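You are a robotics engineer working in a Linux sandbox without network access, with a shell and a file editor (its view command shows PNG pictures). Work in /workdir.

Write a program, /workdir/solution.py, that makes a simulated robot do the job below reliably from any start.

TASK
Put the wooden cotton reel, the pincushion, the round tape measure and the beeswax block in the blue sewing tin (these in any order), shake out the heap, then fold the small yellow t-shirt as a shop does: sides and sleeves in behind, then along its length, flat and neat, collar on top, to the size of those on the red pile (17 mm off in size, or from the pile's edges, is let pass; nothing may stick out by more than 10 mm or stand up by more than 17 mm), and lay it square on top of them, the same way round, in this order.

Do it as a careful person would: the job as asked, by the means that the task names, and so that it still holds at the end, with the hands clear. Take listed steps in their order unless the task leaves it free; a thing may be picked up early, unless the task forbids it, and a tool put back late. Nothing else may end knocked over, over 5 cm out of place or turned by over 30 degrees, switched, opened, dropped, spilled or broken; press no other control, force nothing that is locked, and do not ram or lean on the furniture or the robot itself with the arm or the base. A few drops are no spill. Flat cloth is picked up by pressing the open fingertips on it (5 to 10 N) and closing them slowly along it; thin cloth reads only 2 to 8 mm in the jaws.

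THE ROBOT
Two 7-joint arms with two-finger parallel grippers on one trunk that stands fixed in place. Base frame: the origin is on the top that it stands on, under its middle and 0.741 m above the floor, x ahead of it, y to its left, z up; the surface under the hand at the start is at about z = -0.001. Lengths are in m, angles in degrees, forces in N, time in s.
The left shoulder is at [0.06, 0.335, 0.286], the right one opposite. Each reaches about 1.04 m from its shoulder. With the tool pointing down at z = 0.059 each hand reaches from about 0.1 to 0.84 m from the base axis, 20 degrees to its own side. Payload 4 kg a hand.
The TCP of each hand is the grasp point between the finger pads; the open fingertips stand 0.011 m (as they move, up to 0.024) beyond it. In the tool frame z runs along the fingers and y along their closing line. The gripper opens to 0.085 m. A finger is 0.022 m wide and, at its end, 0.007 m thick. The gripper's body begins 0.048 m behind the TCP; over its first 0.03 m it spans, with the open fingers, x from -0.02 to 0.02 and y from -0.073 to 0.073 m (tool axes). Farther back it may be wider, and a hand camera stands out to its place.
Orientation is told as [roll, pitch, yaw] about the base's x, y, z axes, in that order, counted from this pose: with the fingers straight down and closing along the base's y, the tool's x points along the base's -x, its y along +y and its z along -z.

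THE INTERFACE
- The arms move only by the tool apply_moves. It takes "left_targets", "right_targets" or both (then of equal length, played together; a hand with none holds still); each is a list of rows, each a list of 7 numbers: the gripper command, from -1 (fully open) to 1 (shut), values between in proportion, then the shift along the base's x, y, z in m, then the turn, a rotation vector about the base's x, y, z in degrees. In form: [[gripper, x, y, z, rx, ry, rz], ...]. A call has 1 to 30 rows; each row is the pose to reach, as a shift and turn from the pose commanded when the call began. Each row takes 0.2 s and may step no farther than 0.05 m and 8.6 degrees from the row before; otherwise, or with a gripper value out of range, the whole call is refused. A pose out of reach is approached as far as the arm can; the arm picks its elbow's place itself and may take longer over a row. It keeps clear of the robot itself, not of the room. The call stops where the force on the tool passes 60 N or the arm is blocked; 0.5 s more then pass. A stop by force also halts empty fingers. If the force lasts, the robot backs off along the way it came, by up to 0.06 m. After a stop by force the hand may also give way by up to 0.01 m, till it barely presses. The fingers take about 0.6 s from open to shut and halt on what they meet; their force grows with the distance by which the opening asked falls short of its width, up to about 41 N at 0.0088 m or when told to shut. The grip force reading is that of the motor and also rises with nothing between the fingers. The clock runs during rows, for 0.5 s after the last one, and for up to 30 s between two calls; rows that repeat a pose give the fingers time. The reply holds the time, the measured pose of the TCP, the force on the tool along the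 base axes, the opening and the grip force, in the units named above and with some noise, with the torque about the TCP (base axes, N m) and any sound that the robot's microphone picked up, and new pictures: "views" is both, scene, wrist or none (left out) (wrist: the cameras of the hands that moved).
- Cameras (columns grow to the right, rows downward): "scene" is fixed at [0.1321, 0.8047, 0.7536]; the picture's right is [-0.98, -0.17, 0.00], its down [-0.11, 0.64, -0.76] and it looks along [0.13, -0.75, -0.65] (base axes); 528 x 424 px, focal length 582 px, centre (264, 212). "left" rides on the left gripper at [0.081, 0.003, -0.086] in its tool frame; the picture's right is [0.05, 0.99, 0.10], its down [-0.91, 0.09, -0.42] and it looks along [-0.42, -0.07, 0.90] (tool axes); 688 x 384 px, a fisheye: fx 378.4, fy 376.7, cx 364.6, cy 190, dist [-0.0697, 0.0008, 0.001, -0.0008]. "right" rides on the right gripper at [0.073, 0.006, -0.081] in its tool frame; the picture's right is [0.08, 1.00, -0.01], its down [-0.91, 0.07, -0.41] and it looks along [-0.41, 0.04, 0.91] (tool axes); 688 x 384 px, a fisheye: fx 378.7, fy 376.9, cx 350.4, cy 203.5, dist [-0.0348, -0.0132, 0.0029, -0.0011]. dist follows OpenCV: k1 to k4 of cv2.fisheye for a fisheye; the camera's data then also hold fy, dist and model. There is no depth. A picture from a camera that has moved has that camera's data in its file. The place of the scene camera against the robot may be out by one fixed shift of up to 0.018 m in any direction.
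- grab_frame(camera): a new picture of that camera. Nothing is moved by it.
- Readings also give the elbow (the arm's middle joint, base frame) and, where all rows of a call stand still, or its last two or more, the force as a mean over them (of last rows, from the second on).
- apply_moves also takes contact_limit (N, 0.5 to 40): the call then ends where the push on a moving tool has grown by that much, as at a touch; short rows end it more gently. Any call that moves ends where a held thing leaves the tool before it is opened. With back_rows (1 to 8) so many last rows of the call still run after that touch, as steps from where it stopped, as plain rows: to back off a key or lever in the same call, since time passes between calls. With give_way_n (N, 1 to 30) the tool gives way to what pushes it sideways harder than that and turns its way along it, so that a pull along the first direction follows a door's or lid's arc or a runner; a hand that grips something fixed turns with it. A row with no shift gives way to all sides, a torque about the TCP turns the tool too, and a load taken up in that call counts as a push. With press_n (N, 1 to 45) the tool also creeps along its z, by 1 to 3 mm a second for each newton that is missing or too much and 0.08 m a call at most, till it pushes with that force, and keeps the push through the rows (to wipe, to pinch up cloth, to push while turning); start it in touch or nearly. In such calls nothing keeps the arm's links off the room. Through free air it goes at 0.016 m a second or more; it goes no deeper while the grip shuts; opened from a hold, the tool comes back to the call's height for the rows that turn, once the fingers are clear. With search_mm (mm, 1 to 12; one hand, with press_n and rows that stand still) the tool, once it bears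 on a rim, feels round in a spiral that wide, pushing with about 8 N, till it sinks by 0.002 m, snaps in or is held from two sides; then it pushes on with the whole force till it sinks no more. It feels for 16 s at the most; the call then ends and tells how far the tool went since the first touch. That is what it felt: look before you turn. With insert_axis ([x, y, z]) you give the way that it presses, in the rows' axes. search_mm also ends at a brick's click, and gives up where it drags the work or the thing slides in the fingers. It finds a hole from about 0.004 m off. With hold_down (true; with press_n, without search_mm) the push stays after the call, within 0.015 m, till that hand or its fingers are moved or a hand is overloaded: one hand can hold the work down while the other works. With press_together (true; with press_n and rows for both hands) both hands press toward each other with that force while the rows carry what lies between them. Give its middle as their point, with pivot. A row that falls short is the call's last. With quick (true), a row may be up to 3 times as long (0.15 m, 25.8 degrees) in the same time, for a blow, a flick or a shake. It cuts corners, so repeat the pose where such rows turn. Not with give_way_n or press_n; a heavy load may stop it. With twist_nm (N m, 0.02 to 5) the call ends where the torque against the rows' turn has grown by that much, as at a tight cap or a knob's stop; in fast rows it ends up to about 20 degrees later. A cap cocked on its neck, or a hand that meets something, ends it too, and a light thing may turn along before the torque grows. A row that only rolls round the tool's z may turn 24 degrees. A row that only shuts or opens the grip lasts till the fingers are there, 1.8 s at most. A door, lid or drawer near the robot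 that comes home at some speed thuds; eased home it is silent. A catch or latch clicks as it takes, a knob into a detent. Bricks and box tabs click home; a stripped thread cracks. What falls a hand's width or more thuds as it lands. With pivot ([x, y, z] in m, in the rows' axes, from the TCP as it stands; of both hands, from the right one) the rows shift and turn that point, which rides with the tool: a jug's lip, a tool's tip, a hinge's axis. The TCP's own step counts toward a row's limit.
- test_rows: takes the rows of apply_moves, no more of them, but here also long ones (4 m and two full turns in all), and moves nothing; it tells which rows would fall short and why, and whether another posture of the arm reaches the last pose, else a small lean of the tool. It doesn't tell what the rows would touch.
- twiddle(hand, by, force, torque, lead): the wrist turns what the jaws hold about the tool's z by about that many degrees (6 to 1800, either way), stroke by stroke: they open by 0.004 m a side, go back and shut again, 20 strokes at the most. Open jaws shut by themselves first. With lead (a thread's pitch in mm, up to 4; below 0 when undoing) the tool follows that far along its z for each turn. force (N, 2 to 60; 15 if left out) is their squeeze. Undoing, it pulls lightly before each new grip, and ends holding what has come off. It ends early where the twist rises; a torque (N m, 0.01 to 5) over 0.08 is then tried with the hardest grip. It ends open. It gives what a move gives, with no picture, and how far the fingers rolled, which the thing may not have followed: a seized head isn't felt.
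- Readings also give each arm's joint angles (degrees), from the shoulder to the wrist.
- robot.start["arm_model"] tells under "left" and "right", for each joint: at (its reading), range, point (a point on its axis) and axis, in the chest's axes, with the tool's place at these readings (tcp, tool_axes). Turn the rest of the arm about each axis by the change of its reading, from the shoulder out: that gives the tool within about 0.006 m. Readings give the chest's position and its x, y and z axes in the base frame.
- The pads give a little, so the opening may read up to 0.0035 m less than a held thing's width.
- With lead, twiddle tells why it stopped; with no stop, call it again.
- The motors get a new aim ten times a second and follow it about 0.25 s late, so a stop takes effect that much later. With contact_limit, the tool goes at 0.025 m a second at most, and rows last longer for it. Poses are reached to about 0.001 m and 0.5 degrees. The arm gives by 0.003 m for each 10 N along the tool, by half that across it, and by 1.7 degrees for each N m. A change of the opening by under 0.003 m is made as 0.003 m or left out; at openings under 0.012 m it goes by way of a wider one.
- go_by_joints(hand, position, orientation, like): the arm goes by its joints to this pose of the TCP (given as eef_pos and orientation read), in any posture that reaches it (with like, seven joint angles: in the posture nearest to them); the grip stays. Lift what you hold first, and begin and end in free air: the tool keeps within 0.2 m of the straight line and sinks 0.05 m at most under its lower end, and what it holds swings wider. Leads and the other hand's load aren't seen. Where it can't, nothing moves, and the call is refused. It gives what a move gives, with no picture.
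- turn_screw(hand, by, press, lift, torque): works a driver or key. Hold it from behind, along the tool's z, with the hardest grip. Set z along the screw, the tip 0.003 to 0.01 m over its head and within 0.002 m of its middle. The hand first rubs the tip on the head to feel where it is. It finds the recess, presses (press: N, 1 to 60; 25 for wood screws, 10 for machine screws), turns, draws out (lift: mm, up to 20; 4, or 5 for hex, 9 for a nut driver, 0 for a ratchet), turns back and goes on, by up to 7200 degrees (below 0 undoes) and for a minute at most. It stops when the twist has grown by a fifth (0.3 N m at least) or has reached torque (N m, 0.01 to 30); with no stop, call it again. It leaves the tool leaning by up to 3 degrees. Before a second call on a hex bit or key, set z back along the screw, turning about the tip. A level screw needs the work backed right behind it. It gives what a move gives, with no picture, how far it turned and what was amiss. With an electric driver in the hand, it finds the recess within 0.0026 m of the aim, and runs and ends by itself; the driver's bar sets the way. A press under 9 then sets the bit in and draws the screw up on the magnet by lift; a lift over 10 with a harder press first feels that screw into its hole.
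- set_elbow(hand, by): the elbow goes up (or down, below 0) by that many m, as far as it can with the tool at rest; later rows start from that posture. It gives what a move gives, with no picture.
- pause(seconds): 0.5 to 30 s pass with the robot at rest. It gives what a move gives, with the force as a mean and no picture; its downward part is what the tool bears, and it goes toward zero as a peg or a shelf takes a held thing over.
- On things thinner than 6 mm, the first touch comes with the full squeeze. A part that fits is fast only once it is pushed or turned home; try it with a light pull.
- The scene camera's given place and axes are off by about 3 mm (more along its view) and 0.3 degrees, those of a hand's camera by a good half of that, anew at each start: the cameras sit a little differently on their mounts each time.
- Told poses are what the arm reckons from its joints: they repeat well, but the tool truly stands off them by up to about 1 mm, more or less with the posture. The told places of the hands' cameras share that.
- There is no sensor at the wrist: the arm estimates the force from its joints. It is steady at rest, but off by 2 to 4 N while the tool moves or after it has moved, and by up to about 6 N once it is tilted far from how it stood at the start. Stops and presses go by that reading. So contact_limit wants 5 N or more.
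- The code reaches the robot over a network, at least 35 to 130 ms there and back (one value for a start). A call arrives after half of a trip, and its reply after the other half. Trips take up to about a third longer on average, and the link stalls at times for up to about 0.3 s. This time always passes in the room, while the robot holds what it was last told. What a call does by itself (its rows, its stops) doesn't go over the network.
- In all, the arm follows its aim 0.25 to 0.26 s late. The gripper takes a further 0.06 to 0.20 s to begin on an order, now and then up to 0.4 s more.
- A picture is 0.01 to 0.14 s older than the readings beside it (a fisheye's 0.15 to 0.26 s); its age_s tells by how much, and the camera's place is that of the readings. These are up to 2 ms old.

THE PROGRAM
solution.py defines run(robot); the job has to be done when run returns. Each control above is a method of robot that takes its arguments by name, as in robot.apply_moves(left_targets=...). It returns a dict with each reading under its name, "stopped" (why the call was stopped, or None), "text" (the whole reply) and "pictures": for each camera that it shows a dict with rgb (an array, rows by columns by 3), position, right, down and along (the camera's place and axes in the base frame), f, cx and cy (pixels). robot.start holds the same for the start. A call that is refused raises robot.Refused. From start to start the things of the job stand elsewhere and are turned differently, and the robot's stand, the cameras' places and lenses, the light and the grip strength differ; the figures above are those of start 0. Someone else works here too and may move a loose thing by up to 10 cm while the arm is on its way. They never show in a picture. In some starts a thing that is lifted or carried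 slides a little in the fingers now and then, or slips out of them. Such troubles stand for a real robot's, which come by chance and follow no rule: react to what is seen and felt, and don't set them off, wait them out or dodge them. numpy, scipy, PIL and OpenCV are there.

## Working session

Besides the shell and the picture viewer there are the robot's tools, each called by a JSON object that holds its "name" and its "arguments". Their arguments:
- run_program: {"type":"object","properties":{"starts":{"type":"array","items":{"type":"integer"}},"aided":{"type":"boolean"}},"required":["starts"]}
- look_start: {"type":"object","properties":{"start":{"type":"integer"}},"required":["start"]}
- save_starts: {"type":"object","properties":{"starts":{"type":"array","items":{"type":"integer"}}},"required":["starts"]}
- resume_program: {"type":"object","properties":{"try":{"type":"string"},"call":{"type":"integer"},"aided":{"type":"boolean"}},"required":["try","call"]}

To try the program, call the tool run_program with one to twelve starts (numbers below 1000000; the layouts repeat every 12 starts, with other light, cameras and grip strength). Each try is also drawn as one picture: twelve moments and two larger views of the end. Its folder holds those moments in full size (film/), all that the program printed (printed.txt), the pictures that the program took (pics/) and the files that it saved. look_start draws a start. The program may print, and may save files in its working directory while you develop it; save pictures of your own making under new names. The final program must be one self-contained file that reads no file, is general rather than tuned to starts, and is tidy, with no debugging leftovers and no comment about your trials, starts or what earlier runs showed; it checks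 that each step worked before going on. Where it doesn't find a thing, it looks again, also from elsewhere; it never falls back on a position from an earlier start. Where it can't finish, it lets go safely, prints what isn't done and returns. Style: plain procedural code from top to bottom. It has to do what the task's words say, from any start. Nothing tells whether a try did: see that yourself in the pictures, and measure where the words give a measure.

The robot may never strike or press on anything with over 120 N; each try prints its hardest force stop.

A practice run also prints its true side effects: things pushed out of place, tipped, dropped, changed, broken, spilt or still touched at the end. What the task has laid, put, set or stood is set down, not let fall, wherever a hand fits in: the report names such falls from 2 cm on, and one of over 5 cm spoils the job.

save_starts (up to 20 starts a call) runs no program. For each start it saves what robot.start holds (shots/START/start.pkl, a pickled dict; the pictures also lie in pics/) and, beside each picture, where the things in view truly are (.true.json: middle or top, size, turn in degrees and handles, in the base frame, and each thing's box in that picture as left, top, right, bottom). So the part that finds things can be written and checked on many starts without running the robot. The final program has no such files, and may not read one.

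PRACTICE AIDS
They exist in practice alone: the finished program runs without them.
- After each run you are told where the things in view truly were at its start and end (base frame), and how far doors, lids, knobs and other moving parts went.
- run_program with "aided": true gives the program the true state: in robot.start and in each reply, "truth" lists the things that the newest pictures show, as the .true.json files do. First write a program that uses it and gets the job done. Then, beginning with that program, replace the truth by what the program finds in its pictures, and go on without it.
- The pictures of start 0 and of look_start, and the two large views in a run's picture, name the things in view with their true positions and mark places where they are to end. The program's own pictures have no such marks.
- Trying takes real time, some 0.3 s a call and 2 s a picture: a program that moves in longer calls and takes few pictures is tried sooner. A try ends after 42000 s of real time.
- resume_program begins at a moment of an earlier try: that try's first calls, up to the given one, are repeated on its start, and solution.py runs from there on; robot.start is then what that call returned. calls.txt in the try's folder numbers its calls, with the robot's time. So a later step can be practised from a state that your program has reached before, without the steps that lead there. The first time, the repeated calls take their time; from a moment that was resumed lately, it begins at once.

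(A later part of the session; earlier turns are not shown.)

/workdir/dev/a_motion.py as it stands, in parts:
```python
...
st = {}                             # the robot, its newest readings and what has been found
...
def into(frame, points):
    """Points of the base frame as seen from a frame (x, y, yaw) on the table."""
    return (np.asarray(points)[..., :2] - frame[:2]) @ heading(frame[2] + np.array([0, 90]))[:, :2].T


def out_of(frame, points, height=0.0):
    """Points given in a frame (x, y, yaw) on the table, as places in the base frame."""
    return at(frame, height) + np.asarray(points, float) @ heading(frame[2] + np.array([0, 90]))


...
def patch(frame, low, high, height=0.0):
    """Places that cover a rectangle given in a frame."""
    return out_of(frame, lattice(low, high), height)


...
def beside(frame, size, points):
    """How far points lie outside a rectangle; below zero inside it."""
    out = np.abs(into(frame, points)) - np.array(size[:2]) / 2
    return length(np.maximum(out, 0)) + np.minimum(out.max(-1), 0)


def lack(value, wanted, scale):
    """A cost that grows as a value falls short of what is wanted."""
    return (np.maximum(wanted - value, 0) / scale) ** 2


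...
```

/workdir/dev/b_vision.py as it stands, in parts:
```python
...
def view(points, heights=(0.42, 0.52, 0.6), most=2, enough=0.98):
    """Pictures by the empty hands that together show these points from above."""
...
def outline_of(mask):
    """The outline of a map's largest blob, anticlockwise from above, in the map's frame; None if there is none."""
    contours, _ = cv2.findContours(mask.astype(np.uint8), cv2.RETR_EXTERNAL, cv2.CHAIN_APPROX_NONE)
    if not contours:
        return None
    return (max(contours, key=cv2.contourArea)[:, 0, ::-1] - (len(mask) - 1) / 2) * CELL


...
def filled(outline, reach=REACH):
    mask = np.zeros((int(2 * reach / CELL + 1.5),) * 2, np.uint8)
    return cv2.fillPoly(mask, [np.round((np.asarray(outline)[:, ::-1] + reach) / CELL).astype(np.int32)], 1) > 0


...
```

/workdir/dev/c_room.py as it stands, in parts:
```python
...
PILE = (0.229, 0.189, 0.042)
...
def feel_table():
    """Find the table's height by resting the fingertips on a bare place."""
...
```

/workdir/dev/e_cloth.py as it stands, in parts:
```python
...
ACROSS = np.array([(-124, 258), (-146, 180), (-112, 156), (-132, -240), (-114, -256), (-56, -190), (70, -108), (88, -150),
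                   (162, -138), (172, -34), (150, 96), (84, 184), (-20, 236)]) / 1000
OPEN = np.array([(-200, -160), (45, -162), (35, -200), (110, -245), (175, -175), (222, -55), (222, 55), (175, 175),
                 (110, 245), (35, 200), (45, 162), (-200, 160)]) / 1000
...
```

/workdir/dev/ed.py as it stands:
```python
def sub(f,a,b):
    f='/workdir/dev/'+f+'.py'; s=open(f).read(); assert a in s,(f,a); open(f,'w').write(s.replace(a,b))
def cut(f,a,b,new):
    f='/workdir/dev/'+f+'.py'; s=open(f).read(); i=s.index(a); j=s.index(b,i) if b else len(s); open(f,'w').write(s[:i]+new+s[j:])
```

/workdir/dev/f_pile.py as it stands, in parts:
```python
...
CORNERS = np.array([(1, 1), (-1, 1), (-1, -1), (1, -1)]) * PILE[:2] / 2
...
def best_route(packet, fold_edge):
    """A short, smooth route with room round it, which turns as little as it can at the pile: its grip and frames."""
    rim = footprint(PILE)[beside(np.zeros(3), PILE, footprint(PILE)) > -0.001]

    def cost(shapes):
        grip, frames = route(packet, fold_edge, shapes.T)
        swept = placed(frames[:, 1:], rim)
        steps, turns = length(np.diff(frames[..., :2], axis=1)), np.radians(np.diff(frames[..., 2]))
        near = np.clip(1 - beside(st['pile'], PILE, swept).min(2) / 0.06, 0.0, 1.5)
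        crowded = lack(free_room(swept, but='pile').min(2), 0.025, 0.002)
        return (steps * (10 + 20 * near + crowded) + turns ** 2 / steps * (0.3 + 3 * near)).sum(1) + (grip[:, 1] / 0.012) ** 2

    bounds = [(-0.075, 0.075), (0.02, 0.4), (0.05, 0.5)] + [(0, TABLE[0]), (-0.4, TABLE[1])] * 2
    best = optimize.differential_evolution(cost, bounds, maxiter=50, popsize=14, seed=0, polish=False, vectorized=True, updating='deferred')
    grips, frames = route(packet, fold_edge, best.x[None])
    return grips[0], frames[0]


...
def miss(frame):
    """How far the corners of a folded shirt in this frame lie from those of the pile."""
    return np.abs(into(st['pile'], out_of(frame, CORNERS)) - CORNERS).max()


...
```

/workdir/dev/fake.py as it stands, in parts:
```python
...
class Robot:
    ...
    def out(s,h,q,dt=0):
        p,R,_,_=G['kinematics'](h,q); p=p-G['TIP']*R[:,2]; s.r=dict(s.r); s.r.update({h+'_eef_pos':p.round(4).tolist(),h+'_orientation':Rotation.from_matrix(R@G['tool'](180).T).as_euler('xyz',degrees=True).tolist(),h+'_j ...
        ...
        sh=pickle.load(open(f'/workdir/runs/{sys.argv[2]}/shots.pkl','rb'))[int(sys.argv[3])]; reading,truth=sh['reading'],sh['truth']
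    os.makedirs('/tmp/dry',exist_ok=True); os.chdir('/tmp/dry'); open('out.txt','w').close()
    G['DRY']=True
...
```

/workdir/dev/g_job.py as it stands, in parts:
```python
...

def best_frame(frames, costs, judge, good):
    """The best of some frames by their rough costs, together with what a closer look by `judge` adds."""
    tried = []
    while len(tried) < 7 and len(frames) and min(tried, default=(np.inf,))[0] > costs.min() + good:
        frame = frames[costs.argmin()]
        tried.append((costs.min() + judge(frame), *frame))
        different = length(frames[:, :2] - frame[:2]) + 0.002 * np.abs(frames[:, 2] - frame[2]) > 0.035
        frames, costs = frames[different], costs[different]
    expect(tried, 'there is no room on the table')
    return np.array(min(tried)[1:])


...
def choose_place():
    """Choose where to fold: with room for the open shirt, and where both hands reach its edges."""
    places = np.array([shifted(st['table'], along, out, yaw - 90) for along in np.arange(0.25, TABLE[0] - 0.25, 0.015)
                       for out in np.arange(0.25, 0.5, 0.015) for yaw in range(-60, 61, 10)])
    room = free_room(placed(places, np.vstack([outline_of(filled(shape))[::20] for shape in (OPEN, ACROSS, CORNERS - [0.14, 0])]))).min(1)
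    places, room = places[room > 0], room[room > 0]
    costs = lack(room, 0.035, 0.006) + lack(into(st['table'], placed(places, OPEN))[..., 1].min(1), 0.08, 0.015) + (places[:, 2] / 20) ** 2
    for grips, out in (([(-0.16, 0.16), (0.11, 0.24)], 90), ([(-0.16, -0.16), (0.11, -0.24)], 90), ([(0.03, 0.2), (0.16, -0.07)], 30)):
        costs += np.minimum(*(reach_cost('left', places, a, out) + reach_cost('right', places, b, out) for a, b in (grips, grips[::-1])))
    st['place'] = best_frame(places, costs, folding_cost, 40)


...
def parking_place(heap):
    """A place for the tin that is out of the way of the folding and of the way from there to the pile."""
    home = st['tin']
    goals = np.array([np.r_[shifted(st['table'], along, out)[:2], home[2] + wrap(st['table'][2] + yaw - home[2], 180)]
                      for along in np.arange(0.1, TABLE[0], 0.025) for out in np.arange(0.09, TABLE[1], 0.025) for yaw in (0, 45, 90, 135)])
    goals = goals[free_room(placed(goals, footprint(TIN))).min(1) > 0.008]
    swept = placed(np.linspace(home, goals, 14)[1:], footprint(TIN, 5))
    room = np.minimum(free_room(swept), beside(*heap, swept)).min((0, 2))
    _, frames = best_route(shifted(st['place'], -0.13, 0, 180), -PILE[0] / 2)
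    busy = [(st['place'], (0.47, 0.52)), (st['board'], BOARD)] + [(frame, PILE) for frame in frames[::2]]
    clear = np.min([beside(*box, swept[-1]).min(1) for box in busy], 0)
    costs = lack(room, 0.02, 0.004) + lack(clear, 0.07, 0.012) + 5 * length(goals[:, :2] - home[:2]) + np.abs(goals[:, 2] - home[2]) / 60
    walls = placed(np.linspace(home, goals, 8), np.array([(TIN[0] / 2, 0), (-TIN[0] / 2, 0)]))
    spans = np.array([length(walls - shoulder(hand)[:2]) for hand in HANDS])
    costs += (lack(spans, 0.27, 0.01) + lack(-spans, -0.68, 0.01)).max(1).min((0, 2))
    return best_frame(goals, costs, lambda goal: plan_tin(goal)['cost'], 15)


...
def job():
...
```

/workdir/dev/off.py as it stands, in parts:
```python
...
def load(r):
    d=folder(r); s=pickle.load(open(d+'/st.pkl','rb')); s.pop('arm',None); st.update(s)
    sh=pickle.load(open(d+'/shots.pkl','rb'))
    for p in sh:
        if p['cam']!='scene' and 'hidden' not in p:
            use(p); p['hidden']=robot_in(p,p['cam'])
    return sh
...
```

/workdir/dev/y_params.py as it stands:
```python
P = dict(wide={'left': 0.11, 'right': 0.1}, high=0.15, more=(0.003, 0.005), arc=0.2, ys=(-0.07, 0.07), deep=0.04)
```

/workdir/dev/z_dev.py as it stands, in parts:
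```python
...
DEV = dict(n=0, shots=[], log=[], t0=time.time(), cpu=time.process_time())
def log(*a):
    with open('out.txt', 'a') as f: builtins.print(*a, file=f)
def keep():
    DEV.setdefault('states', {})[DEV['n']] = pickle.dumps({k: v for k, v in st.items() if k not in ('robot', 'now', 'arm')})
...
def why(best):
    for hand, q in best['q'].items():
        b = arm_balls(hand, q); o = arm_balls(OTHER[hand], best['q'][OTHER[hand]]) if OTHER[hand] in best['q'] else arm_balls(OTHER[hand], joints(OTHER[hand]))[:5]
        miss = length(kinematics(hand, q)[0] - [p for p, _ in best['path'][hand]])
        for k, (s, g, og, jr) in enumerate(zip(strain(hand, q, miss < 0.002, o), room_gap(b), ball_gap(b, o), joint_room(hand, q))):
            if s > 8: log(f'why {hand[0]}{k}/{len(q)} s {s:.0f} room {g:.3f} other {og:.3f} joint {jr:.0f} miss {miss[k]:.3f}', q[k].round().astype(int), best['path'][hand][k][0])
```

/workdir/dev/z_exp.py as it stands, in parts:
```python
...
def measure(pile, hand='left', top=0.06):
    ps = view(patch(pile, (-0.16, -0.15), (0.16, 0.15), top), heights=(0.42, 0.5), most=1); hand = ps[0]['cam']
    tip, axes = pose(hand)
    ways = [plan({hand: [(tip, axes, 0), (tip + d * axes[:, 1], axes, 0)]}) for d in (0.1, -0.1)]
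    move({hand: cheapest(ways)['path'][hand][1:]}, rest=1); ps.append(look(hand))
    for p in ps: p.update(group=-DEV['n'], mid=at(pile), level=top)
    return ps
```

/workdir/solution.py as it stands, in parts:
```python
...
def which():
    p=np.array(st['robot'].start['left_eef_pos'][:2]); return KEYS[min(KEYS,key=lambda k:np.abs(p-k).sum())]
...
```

View /workdir/pics/a.png

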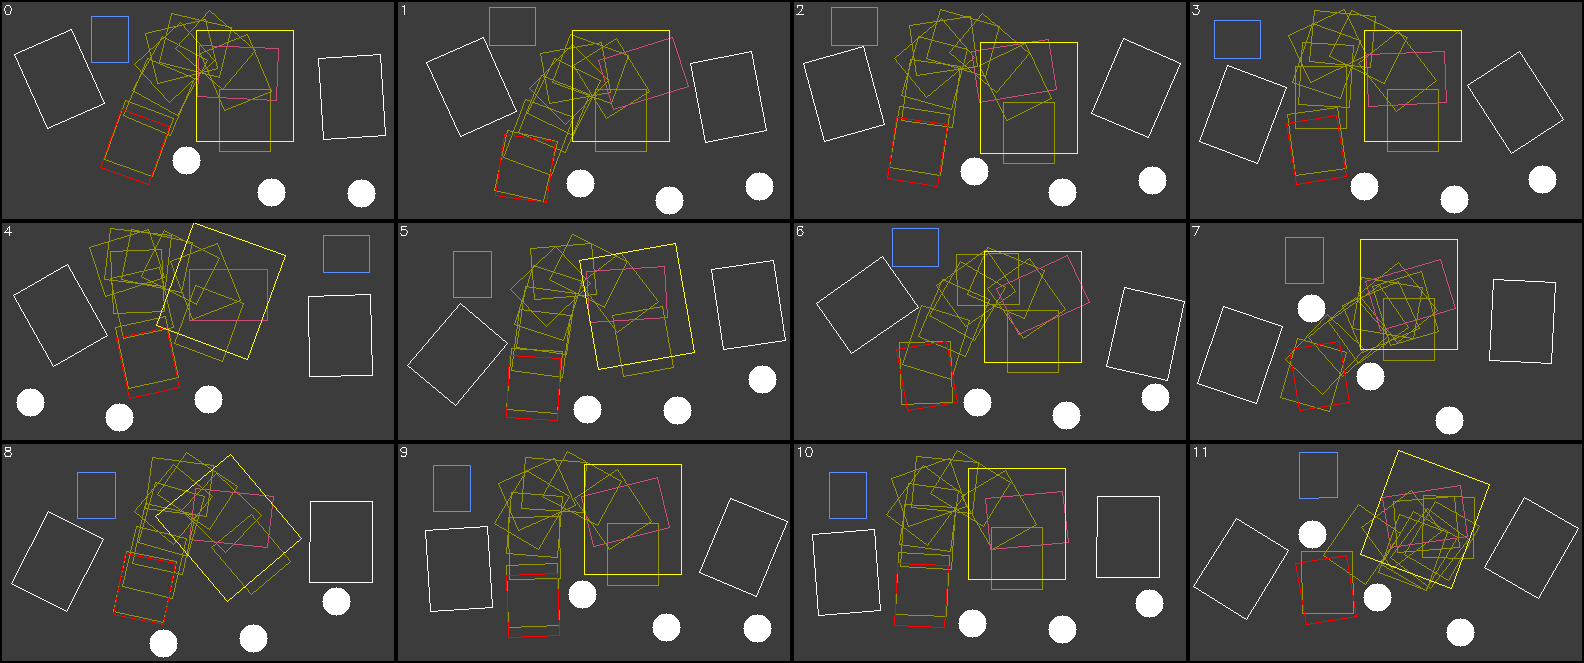

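```bash
cd /workdir/dev; python3 - <<'E'
from ed import *
sub('f_pile',"        near = np.clip(1 - beside(st['pile'], PILE, swept).min(2) / 0.06, 0.0, 1.5)","        near = np.clip(1 - beside(st['pile'], PILE, swept).min(2) / 0.06, 0.0, 2.5)")
sub('f_pile',"turns ** 2 / steps * (0.3 + 3 * near)).sum(1) + (grip[:, 1] / 0.012) ** 2","turns ** 2 / steps * (0.1 + 3 * near + (turns / steps / 12) ** 4)).sum(1) + (grip[:, 1] / 0.008) ** 2")
sub('f_pile',"maxiter=50, popsize=14","maxiter=90, popsize=12, recombination=0.9")
sub('g_job',"def best_frame(frames, costs, judge, good):","def best_frame(frames, costs, judge, good, apart):")
sub('g_job',"frame[2]) > 0.035","frame[2]) > apart")
sub('g_job',"folding_cost, 40)","folding_cost, 40, 0.03)")
sub('g_job',"['cost'], 15)","['cost'], 15, 0.1)")
sub('g_job',"lack(-spans, -0.68, 0.01)).max(1)","lack(-spans, -0.68, 0.01) + lack(into(st['table'], walls).min(-1), 0.1, 0.01)).max(1)")
sub('g_job',"(places[:, 2] / 20) ** 2","(places[:, 2] / 20) ** 2 + ((places[:, 2] + 90 - st['table'][2]) / 15) ** 2")
E
cat > e.py <<'E'
print = log
def traced(name, show=lambda r: ''):
    f = globals()[name]
    def g(*a, **k):
        r = f(*a, **k); log('##', name, 'call', DEV['n'], show(r)); keep(); return r
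    globals()[name] = g
_begin = begin
def begin(best):
    if best['cost'] > 40: log('cost', round(best['cost']), traceback.extract_stack()[-4].name); why(best)
    _begin(best)
_overlap = overlap
def overlap(a, b): r = _overlap(a, b); log('## overlap', round(r, 2)); return r
def finish_measure():
    with contextlib.suppress(Exception): measure(st['pile'])
def main():
    st['table_z'] = -0.004
    variants()
    try: job()
    finally: finish_measure()
def variants():
    pass
if 'DRY' in globals():
    SEEN = pickle.load(open('/workdir/dev/seen.pkl', 'rb'))
    def survey():
        n, zt = which(); st.update(SEEN[n % 12]); feel_table(); st['table_z'] = zt
    def see_things(): see_tin(st['board']); st['things'] = {}
    def fill_tin(): see_things()
    def see_tin(near): view(patch(near, (-0.14, -0.11), (0.14, 0.11), 0.02), (0.36, 0.42), enough=0.9)
    def locate(*a): return None
    def see_pile(): view(patch(st['pile'], (-0.14, -0.12), (0.14, 0.12), PILE[2]), (0.4, 0.48))
    FAKE = [0, np.array([[-50, 50], [-50, -50], [60, 0]]) / 1000, ACROSS, OPEN, np.clip(OPEN, [-1, -0.092], 1), np.clip(OPEN, [-1, -0.092], [1, 0.092]), CORNERS, CORNERS + [0, 0.02], CORNERS - [0.0, 0.02], CORNERS]
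    def print_shows(o): return len(FAKE) < 4
    def see_cloth(frame, points, height=0.004, heights=(0.42, 0.52, 0.6), rounds=3):
        if len(FAKE) == 10: FAKE[0] = into(frame, out_of(np.r_[st['heap'], st['table'][2] - 65], [(0.125, 0), (0, 0.08), (-0.09, 0.04), (-0.09, -0.04), (0, -0.08)]))
        view(points, heights, enough=0.95); return outline_of(filled(FAKE.pop(0)))
    def release(): raise RuntimeError('release')
traced('survey', lambda r: (st['table'], st['table_z'])); traced('fill_tin'); traced('see_pile', lambda r: st['pile']); traced('choose_place', lambda r: (into(st['table'], st['place']), st['place'][2] - st['table'][2] + 90))
traced('move_tin', lambda r: st['tin']); traced('spread'); traced('see_packet', lambda r: (r[0], r[1].min(0), r[1].max(0), round(miss(r[0]), 3))); traced('best_route', lambda r: (st.update(route=r[1]), r[0]))
traced('see_cloth'); traced('see_things', lambda r: np.array(list(st['things'].values())).ravel())
E
cat > b.sh <<'E'
#!/bin/bash
cd /workdir; python3 dev/mk.py dev/a_motion.py dev/b_vision.py dev/c_room.py dev/d_things.py dev/e_cloth.py dev/f_pile.py dev/g_job.py dev/y_params.py dev/z_dev.py dev/z_exp.py dev/e.py
export OMP_NUM_THREADS=1
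[ $# -gt 0 ] && printf '%s\n' "$@" | xargs -P 2 -I{} sh -c 'python3 dev/fake.py $(echo {} | tr , " ") >/dev/null'
for s in "$@"; do f=/tmp/dry${s%%,*}/out.txt; echo -n "$s: "; grep -oE " t [0-9.]+" $f | tail -1 | tr '\n' ' '; grep -E "^cost|^[A-Za-z]*Error|^Failed|Starting|line .* in " $f | sed 's/|.*//; s/ *File.*py", line [0-9]* *, in//' | tr '\n' ';' | cut -c1-420; echo; done
E
sed -i "s#os.makedirs('/tmp/dry',exist_ok=True); os.chdir('/tmp/dry')#D='/tmp/dry'+sys.argv[1]; os.makedirs(D,exist_ok=True); os.chdir(D)#" fake.py
cd ..; time dev/b.sh 0 1 2 3 4 5 6 7 8 9 10 11
```

```text
0:  t 21.2  run; main; job; g; fill_tin; g; see_things; see_tin;TypeError: view() takes 1 positional argument but 2 were given;

1:  t 21.2  run; main; job; g; fill_tin; g; see_things; see_tin;TypeError: view() takes 1 positional argument but 2 were given;

2:  t 21.2  run; main; job; g; fill_tin; g; see_things; see_tin;TypeError: view() takes 1 positional argument but 2 were given;

3:  t 21.2  run; main; job; g; fill_tin; g; see_things; see_tin;TypeError: view() takes 1 positional argument but 2 were given;

4:  t 21.2  run; main; job; g; fill_tin; g; see_things; see_tin;TypeError: view() takes 1 positional argument but 2 were given;

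5:  t 21.2  run; main; job; g; fill_tin; g; see_things; see_tin;TypeError: view() takes 1 positional argument but 2 were given;

6:  t 21.2  run; main; job; g; fill_tin; g; see_things; see_tin;TypeError: view() takes 1 positional argument but 2 were given;

7:  t 5.7  run; main; job; g; survey; feel_table; begin; begin;Failed: the arms find no way;

8:  t 21.2  run; main; job; g; fill_tin; g; see_things; see_tin;TypeError: view() takes 1 positional argument but 2 were given;

9:  t 23.5  run; main; job; g; fill_tin; g; see_things; see_tin;TypeError: view() takes 1 positional argument but 2 were given;

10:  t 21.2  run; main; job; g; fill_tin; g; see_things; see_tin;TypeError: view() takes 1 positional argument but 2 were given;

11:  t 29.2  run; main; job; g; fill_tin; g; see_things; see_tin;TypeError: view() takes 1 positional argument but 2 were given;

real	0m6.886s
user	0m10.920s
sys	0m0.712s
```

```bash
cd /workdir/dev; wc -l *.py *.sh; cat b.sh; cat z_dev.py; cat e.py; cat y_params.py
```

```text
   486 a_motion.py
   195 b_vision.py
   136 c_room.py
    15 chk.py
    14 crop.py
   126 d_things.py
    39 e.py
   227 e_cloth.py
     4 ed.py
   124 f_pile.py
    34 fake.py
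    20 fitik.py
   132 g_job.py
    11 gaps.py
    40 geo.py
    22 kin.py
    12 lay.py
   101 lib0.py
    25 maps.py
    24 maps0.py
    22 maps1.py
    17 mk.py
    10 mosaic.py
    25 off.py
    15 plot.py
    31 pre.py
    29 res.py
    19 sheet.py
    23 st.py
    39 tab.py
    33 top.py
     9 v.py
     1 y_params.py
    55 z_dev.py
    34 z_exp.py
     5 b.sh
     3 o.sh
  2157 total
#!/bin/bash
cd /workdir; python3 dev/mk.py dev/a_motion.py dev/b_vision.py dev/c_room.py dev/d_things.py dev/e_cloth.py dev/f_pile.py dev/g_job.py dev/y_params.py dev/z_dev.py dev/z_exp.py dev/e.py
export OMP_NUM_THREADS=1
[ $# -gt 0 ] && printf '%s\n' "$@" | xargs -P 2 -I{} sh -c 'python3 dev/fake.py $(echo {} | tr , " ") >/dev/null'
for s in "$@"; do f=/tmp/dry${s%%,*}/out.txt; echo -n "$s: "; grep -oE " t [0-9.]+" $f | tail -1 | tr '\n' ' '; grep -E "^cost|^[A-Za-z]*Error|^Failed|Starting|line .* in " $f | sed 's/|.*//; s/ *File.*py", line [0-9]* *, in//' | tr '\n' ';' | cut -c1-420; echo; done


# ======== development harness
import builtins, pickle, time, traceback
np.set_printoptions(precision=3, suppress=True, linewidth=200)
DEV = dict(n=0, shots=[], log=[], t0=time.time(), cpu=time.process_time())
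def log(*a):
    with open('out.txt', 'a') as f: builtins.print(*a, file=f)
def keep():
    DEV.setdefault('states', {})[DEV['n']] = pickle.dumps({k: v for k, v in st.items() if k not in ('robot', 'now', 'arm')})
def command(name, **arguments):
    t = time.time(); t0 = st['now']['t']; cpu = time.process_time() - DEV['cpu']
    r = st['now'] = getattr(st['robot'], name)(**arguments)
    DEV['n'] += 1; DEV['cpu'] = time.process_time()
    hands = [h for h in HANDS if h + '_targets' in arguments or arguments.get('hand') == h]
    s = f"[{DEV['n']}] {name[:5]} {time.time()-t:.0f}s t {r['t']} +{r['t']-t0:.1f}" + (f' cpu {cpu:.1f}' if cpu > 0.5 else '')
    for h in hands: s += f" | {h[0]} {pose(h)[0]} lean {np.degrees(np.arccos(min(1,-pose(h)[1][2,2]))):.0f} gap {r[h+'_finger_gap']} F {r[h+'_ft_force']} q {[round(x) for x in r[h+'_joint angles']]}"
    log(s)
    for l in r['text'].split('\n'):
        if l and not l.startswith(('t:', 'left_', 'right_', 'chest', 'left joints allow', 'right joints allow', 'truth', 'hardest', 'stops so')): log('    !!', l[:200])
    return r
def snap(*cams, tag=''):
    for c in cams:
        r = st['robot'].grab_frame(camera=c)
        DEV['n'] += 1
        DEV['shots'].append(dict(r['pictures'][c], cam=c, tag=tag, call=DEV['n'], truth=r.get('truth'), gap=dict(st['gap']), reading={k: v for k, v in st['now'].items() if k not in ('pictures', 'text', 'truth')}))
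        tr = [x for x in r.get('truth') or [] if 'yellow' in x['name']]
        if tr: DEV['shirt'] = tr[0]
        log(f"[{DEV['n']}] snap#{len(DEV['shots'])-1} {c} {tag}", *[f"top {x['top_z']} open {x['lies_open']} own {x['own_corners']} neck {x['neck']}" for x in tr[:1] if c == cams[-1]])
    return DEV['shots'][-1]
def look(hand):
    p = snap(hand); p['hidden'] = robot_in(p, hand); return p
_view = view
def view(points, **options):
    ps = _view(points, **options)
    for p in ps: p.update(group=DEV['n'], mid=points.mean(0), level=max(0.008, points[0, 2] - st['table_z']))
    return ps
def dev_finish():
    pickle.dump(DEV['shots'], open('shots.pkl', 'wb'))
    pickle.dump({k: v for k, v in st.items() if k not in ('robot', 'now')}, open('st.pkl', 'wb'))
    log('real total', round(time.time() - DEV['t0']))
def run(robot):
    st.update(robot=robot, now=robot.start, boxes={})
    st['gap'] = {h: (0.0 if jaw(h) < 0.02 else jaw(h)) for h in HANDS}
    read_arms(robot.start if 'arm_model' in robot.start else ARM0)
    read_cameras(robot.start if robot.start['t'] == 0 else {'pictures': {h: snap(h) for h in HANDS}})
    try: main()
    except Exception: log(traceback.format_exc())
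    finally: dev_finish()
def why(best):
    for hand, q in best['q'].items():
        b = arm_balls(hand, q); o = arm_balls(OTHER[hand], best['q'][OTHER[hand]]) if OTHER[hand] in best['q'] else arm_balls(OTHER[hand], joints(OTHER[hand]))[:5]
        miss = length(kinematics(hand, q)[0] - [p for p, _ in best['path'][hand]])
        for k, (s, g, og, jr) in enumerate(zip(strain(hand, q, miss < 0.002, o), room_gap(b), ball_gap(b, o), joint_room(hand, q))):
            if s > 8: log(f'why {hand[0]}{k}/{len(q)} s {s:.0f} room {g:.3f} other {og:.3f} joint {jr:.0f} miss {miss[k]:.3f}', q[k].round().astype(int), best['path'][hand][k][0])
print = log
def traced(name, show=lambda r: ''):
    f = globals()[name]
    def g(*a, **k):
        r = f(*a, **k); log('##', name, 'call', DEV['n'], show(r)); keep(); return r
    globals()[name] = g
_begin = begin
def begin(best):
    if best['cost'] > 40: log('cost', round(best['cost']), traceback.extract_stack()[-4].name); why(best)
    _begin(best)
_overlap = overlap
def overlap(a, b): r = _overlap(a, b); log('## overlap', round(r, 2)); return r
def finish_measure():
    with contextlib.suppress(Exception): measure(st['pile'])
def main():
    st['table_z'] = -0.004
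    variants()
    try: job()
    finally: finish_measure()
def variants():
    pass
if 'DRY' in globals():
    SEEN = pickle.load(open('/workdir/dev/seen.pkl', 'rb'))
    def survey():
        n, zt = which(); st.update(SEEN[n % 12]); feel_table(); st['table_z'] = zt
    def see_things(): see_tin(st['board']); st['things'] = {}
    def fill_tin(): see_things()
    def see_tin(near): view(patch(near, (-0.14, -0.11), (0.14, 0.11), 0.02), (0.36, 0.42), enough=0.9)
    def locate(*a): return None
    def see_pile(): view(patch(st['pile'], (-0.14, -0.12), (0.14, 0.12), PILE[2]), (0.4, 0.48))
    FAKE = [0, np.array([[-50, 50], [-50, -50], [60, 0]]) / 1000, ACROSS, OPEN, np.clip(OPEN, [-1, -0.092], 1), np.clip(OPEN, [-1, -0.092], [1, 0.092]), CORNERS, CORNERS + [0, 0.02], CORNERS - [0.0, 0.02], CORNERS]
    def print_shows(o): return len(FAKE) < 4
    def see_cloth(frame, points, height=0.004, heights=(0.42, 0.52, 0.6), rounds=3):
        if len(FAKE) == 10: FAKE[0] = into(frame, out_of(np.r_[st['heap'], st['table'][2] - 65], [(0.125, 0), (0, 0.08), (-0.09, 0.04), (-0.09, -0.04), (0, -0.08)]))
        view(points, heights, enough=0.95); return outline_of(filled(FAKE.pop(0)))
    def release(): raise RuntimeError('release')
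traced('survey', lambda r: (st['table'], st['table_z'])); traced('fill_tin'); traced('see_pile', lambda r: st['pile']); traced('choose_place', lambda r: (into(st['table'], st['place']), st['place'][2] - st['table'][2] + 90))
traced('move_tin', lambda r: st['tin']); traced('spread'); traced('see_packet', lambda r: (r[0], r[1].min(0), r[1].max(0), round(miss(r[0]), 3))); traced('best_route', lambda r: (st.update(route=r[1]), r[0]))
traced('see_cloth'); traced('see_things', lambda r: np.array(list(st['things'].values())).ravel())
P = dict(wide={'left': 0.11, 'right': 0.1}, high=0.15, more=(0.003, 0.005), arc=0.2, ys=(-0.07, 0.07), deep=0.04)
```

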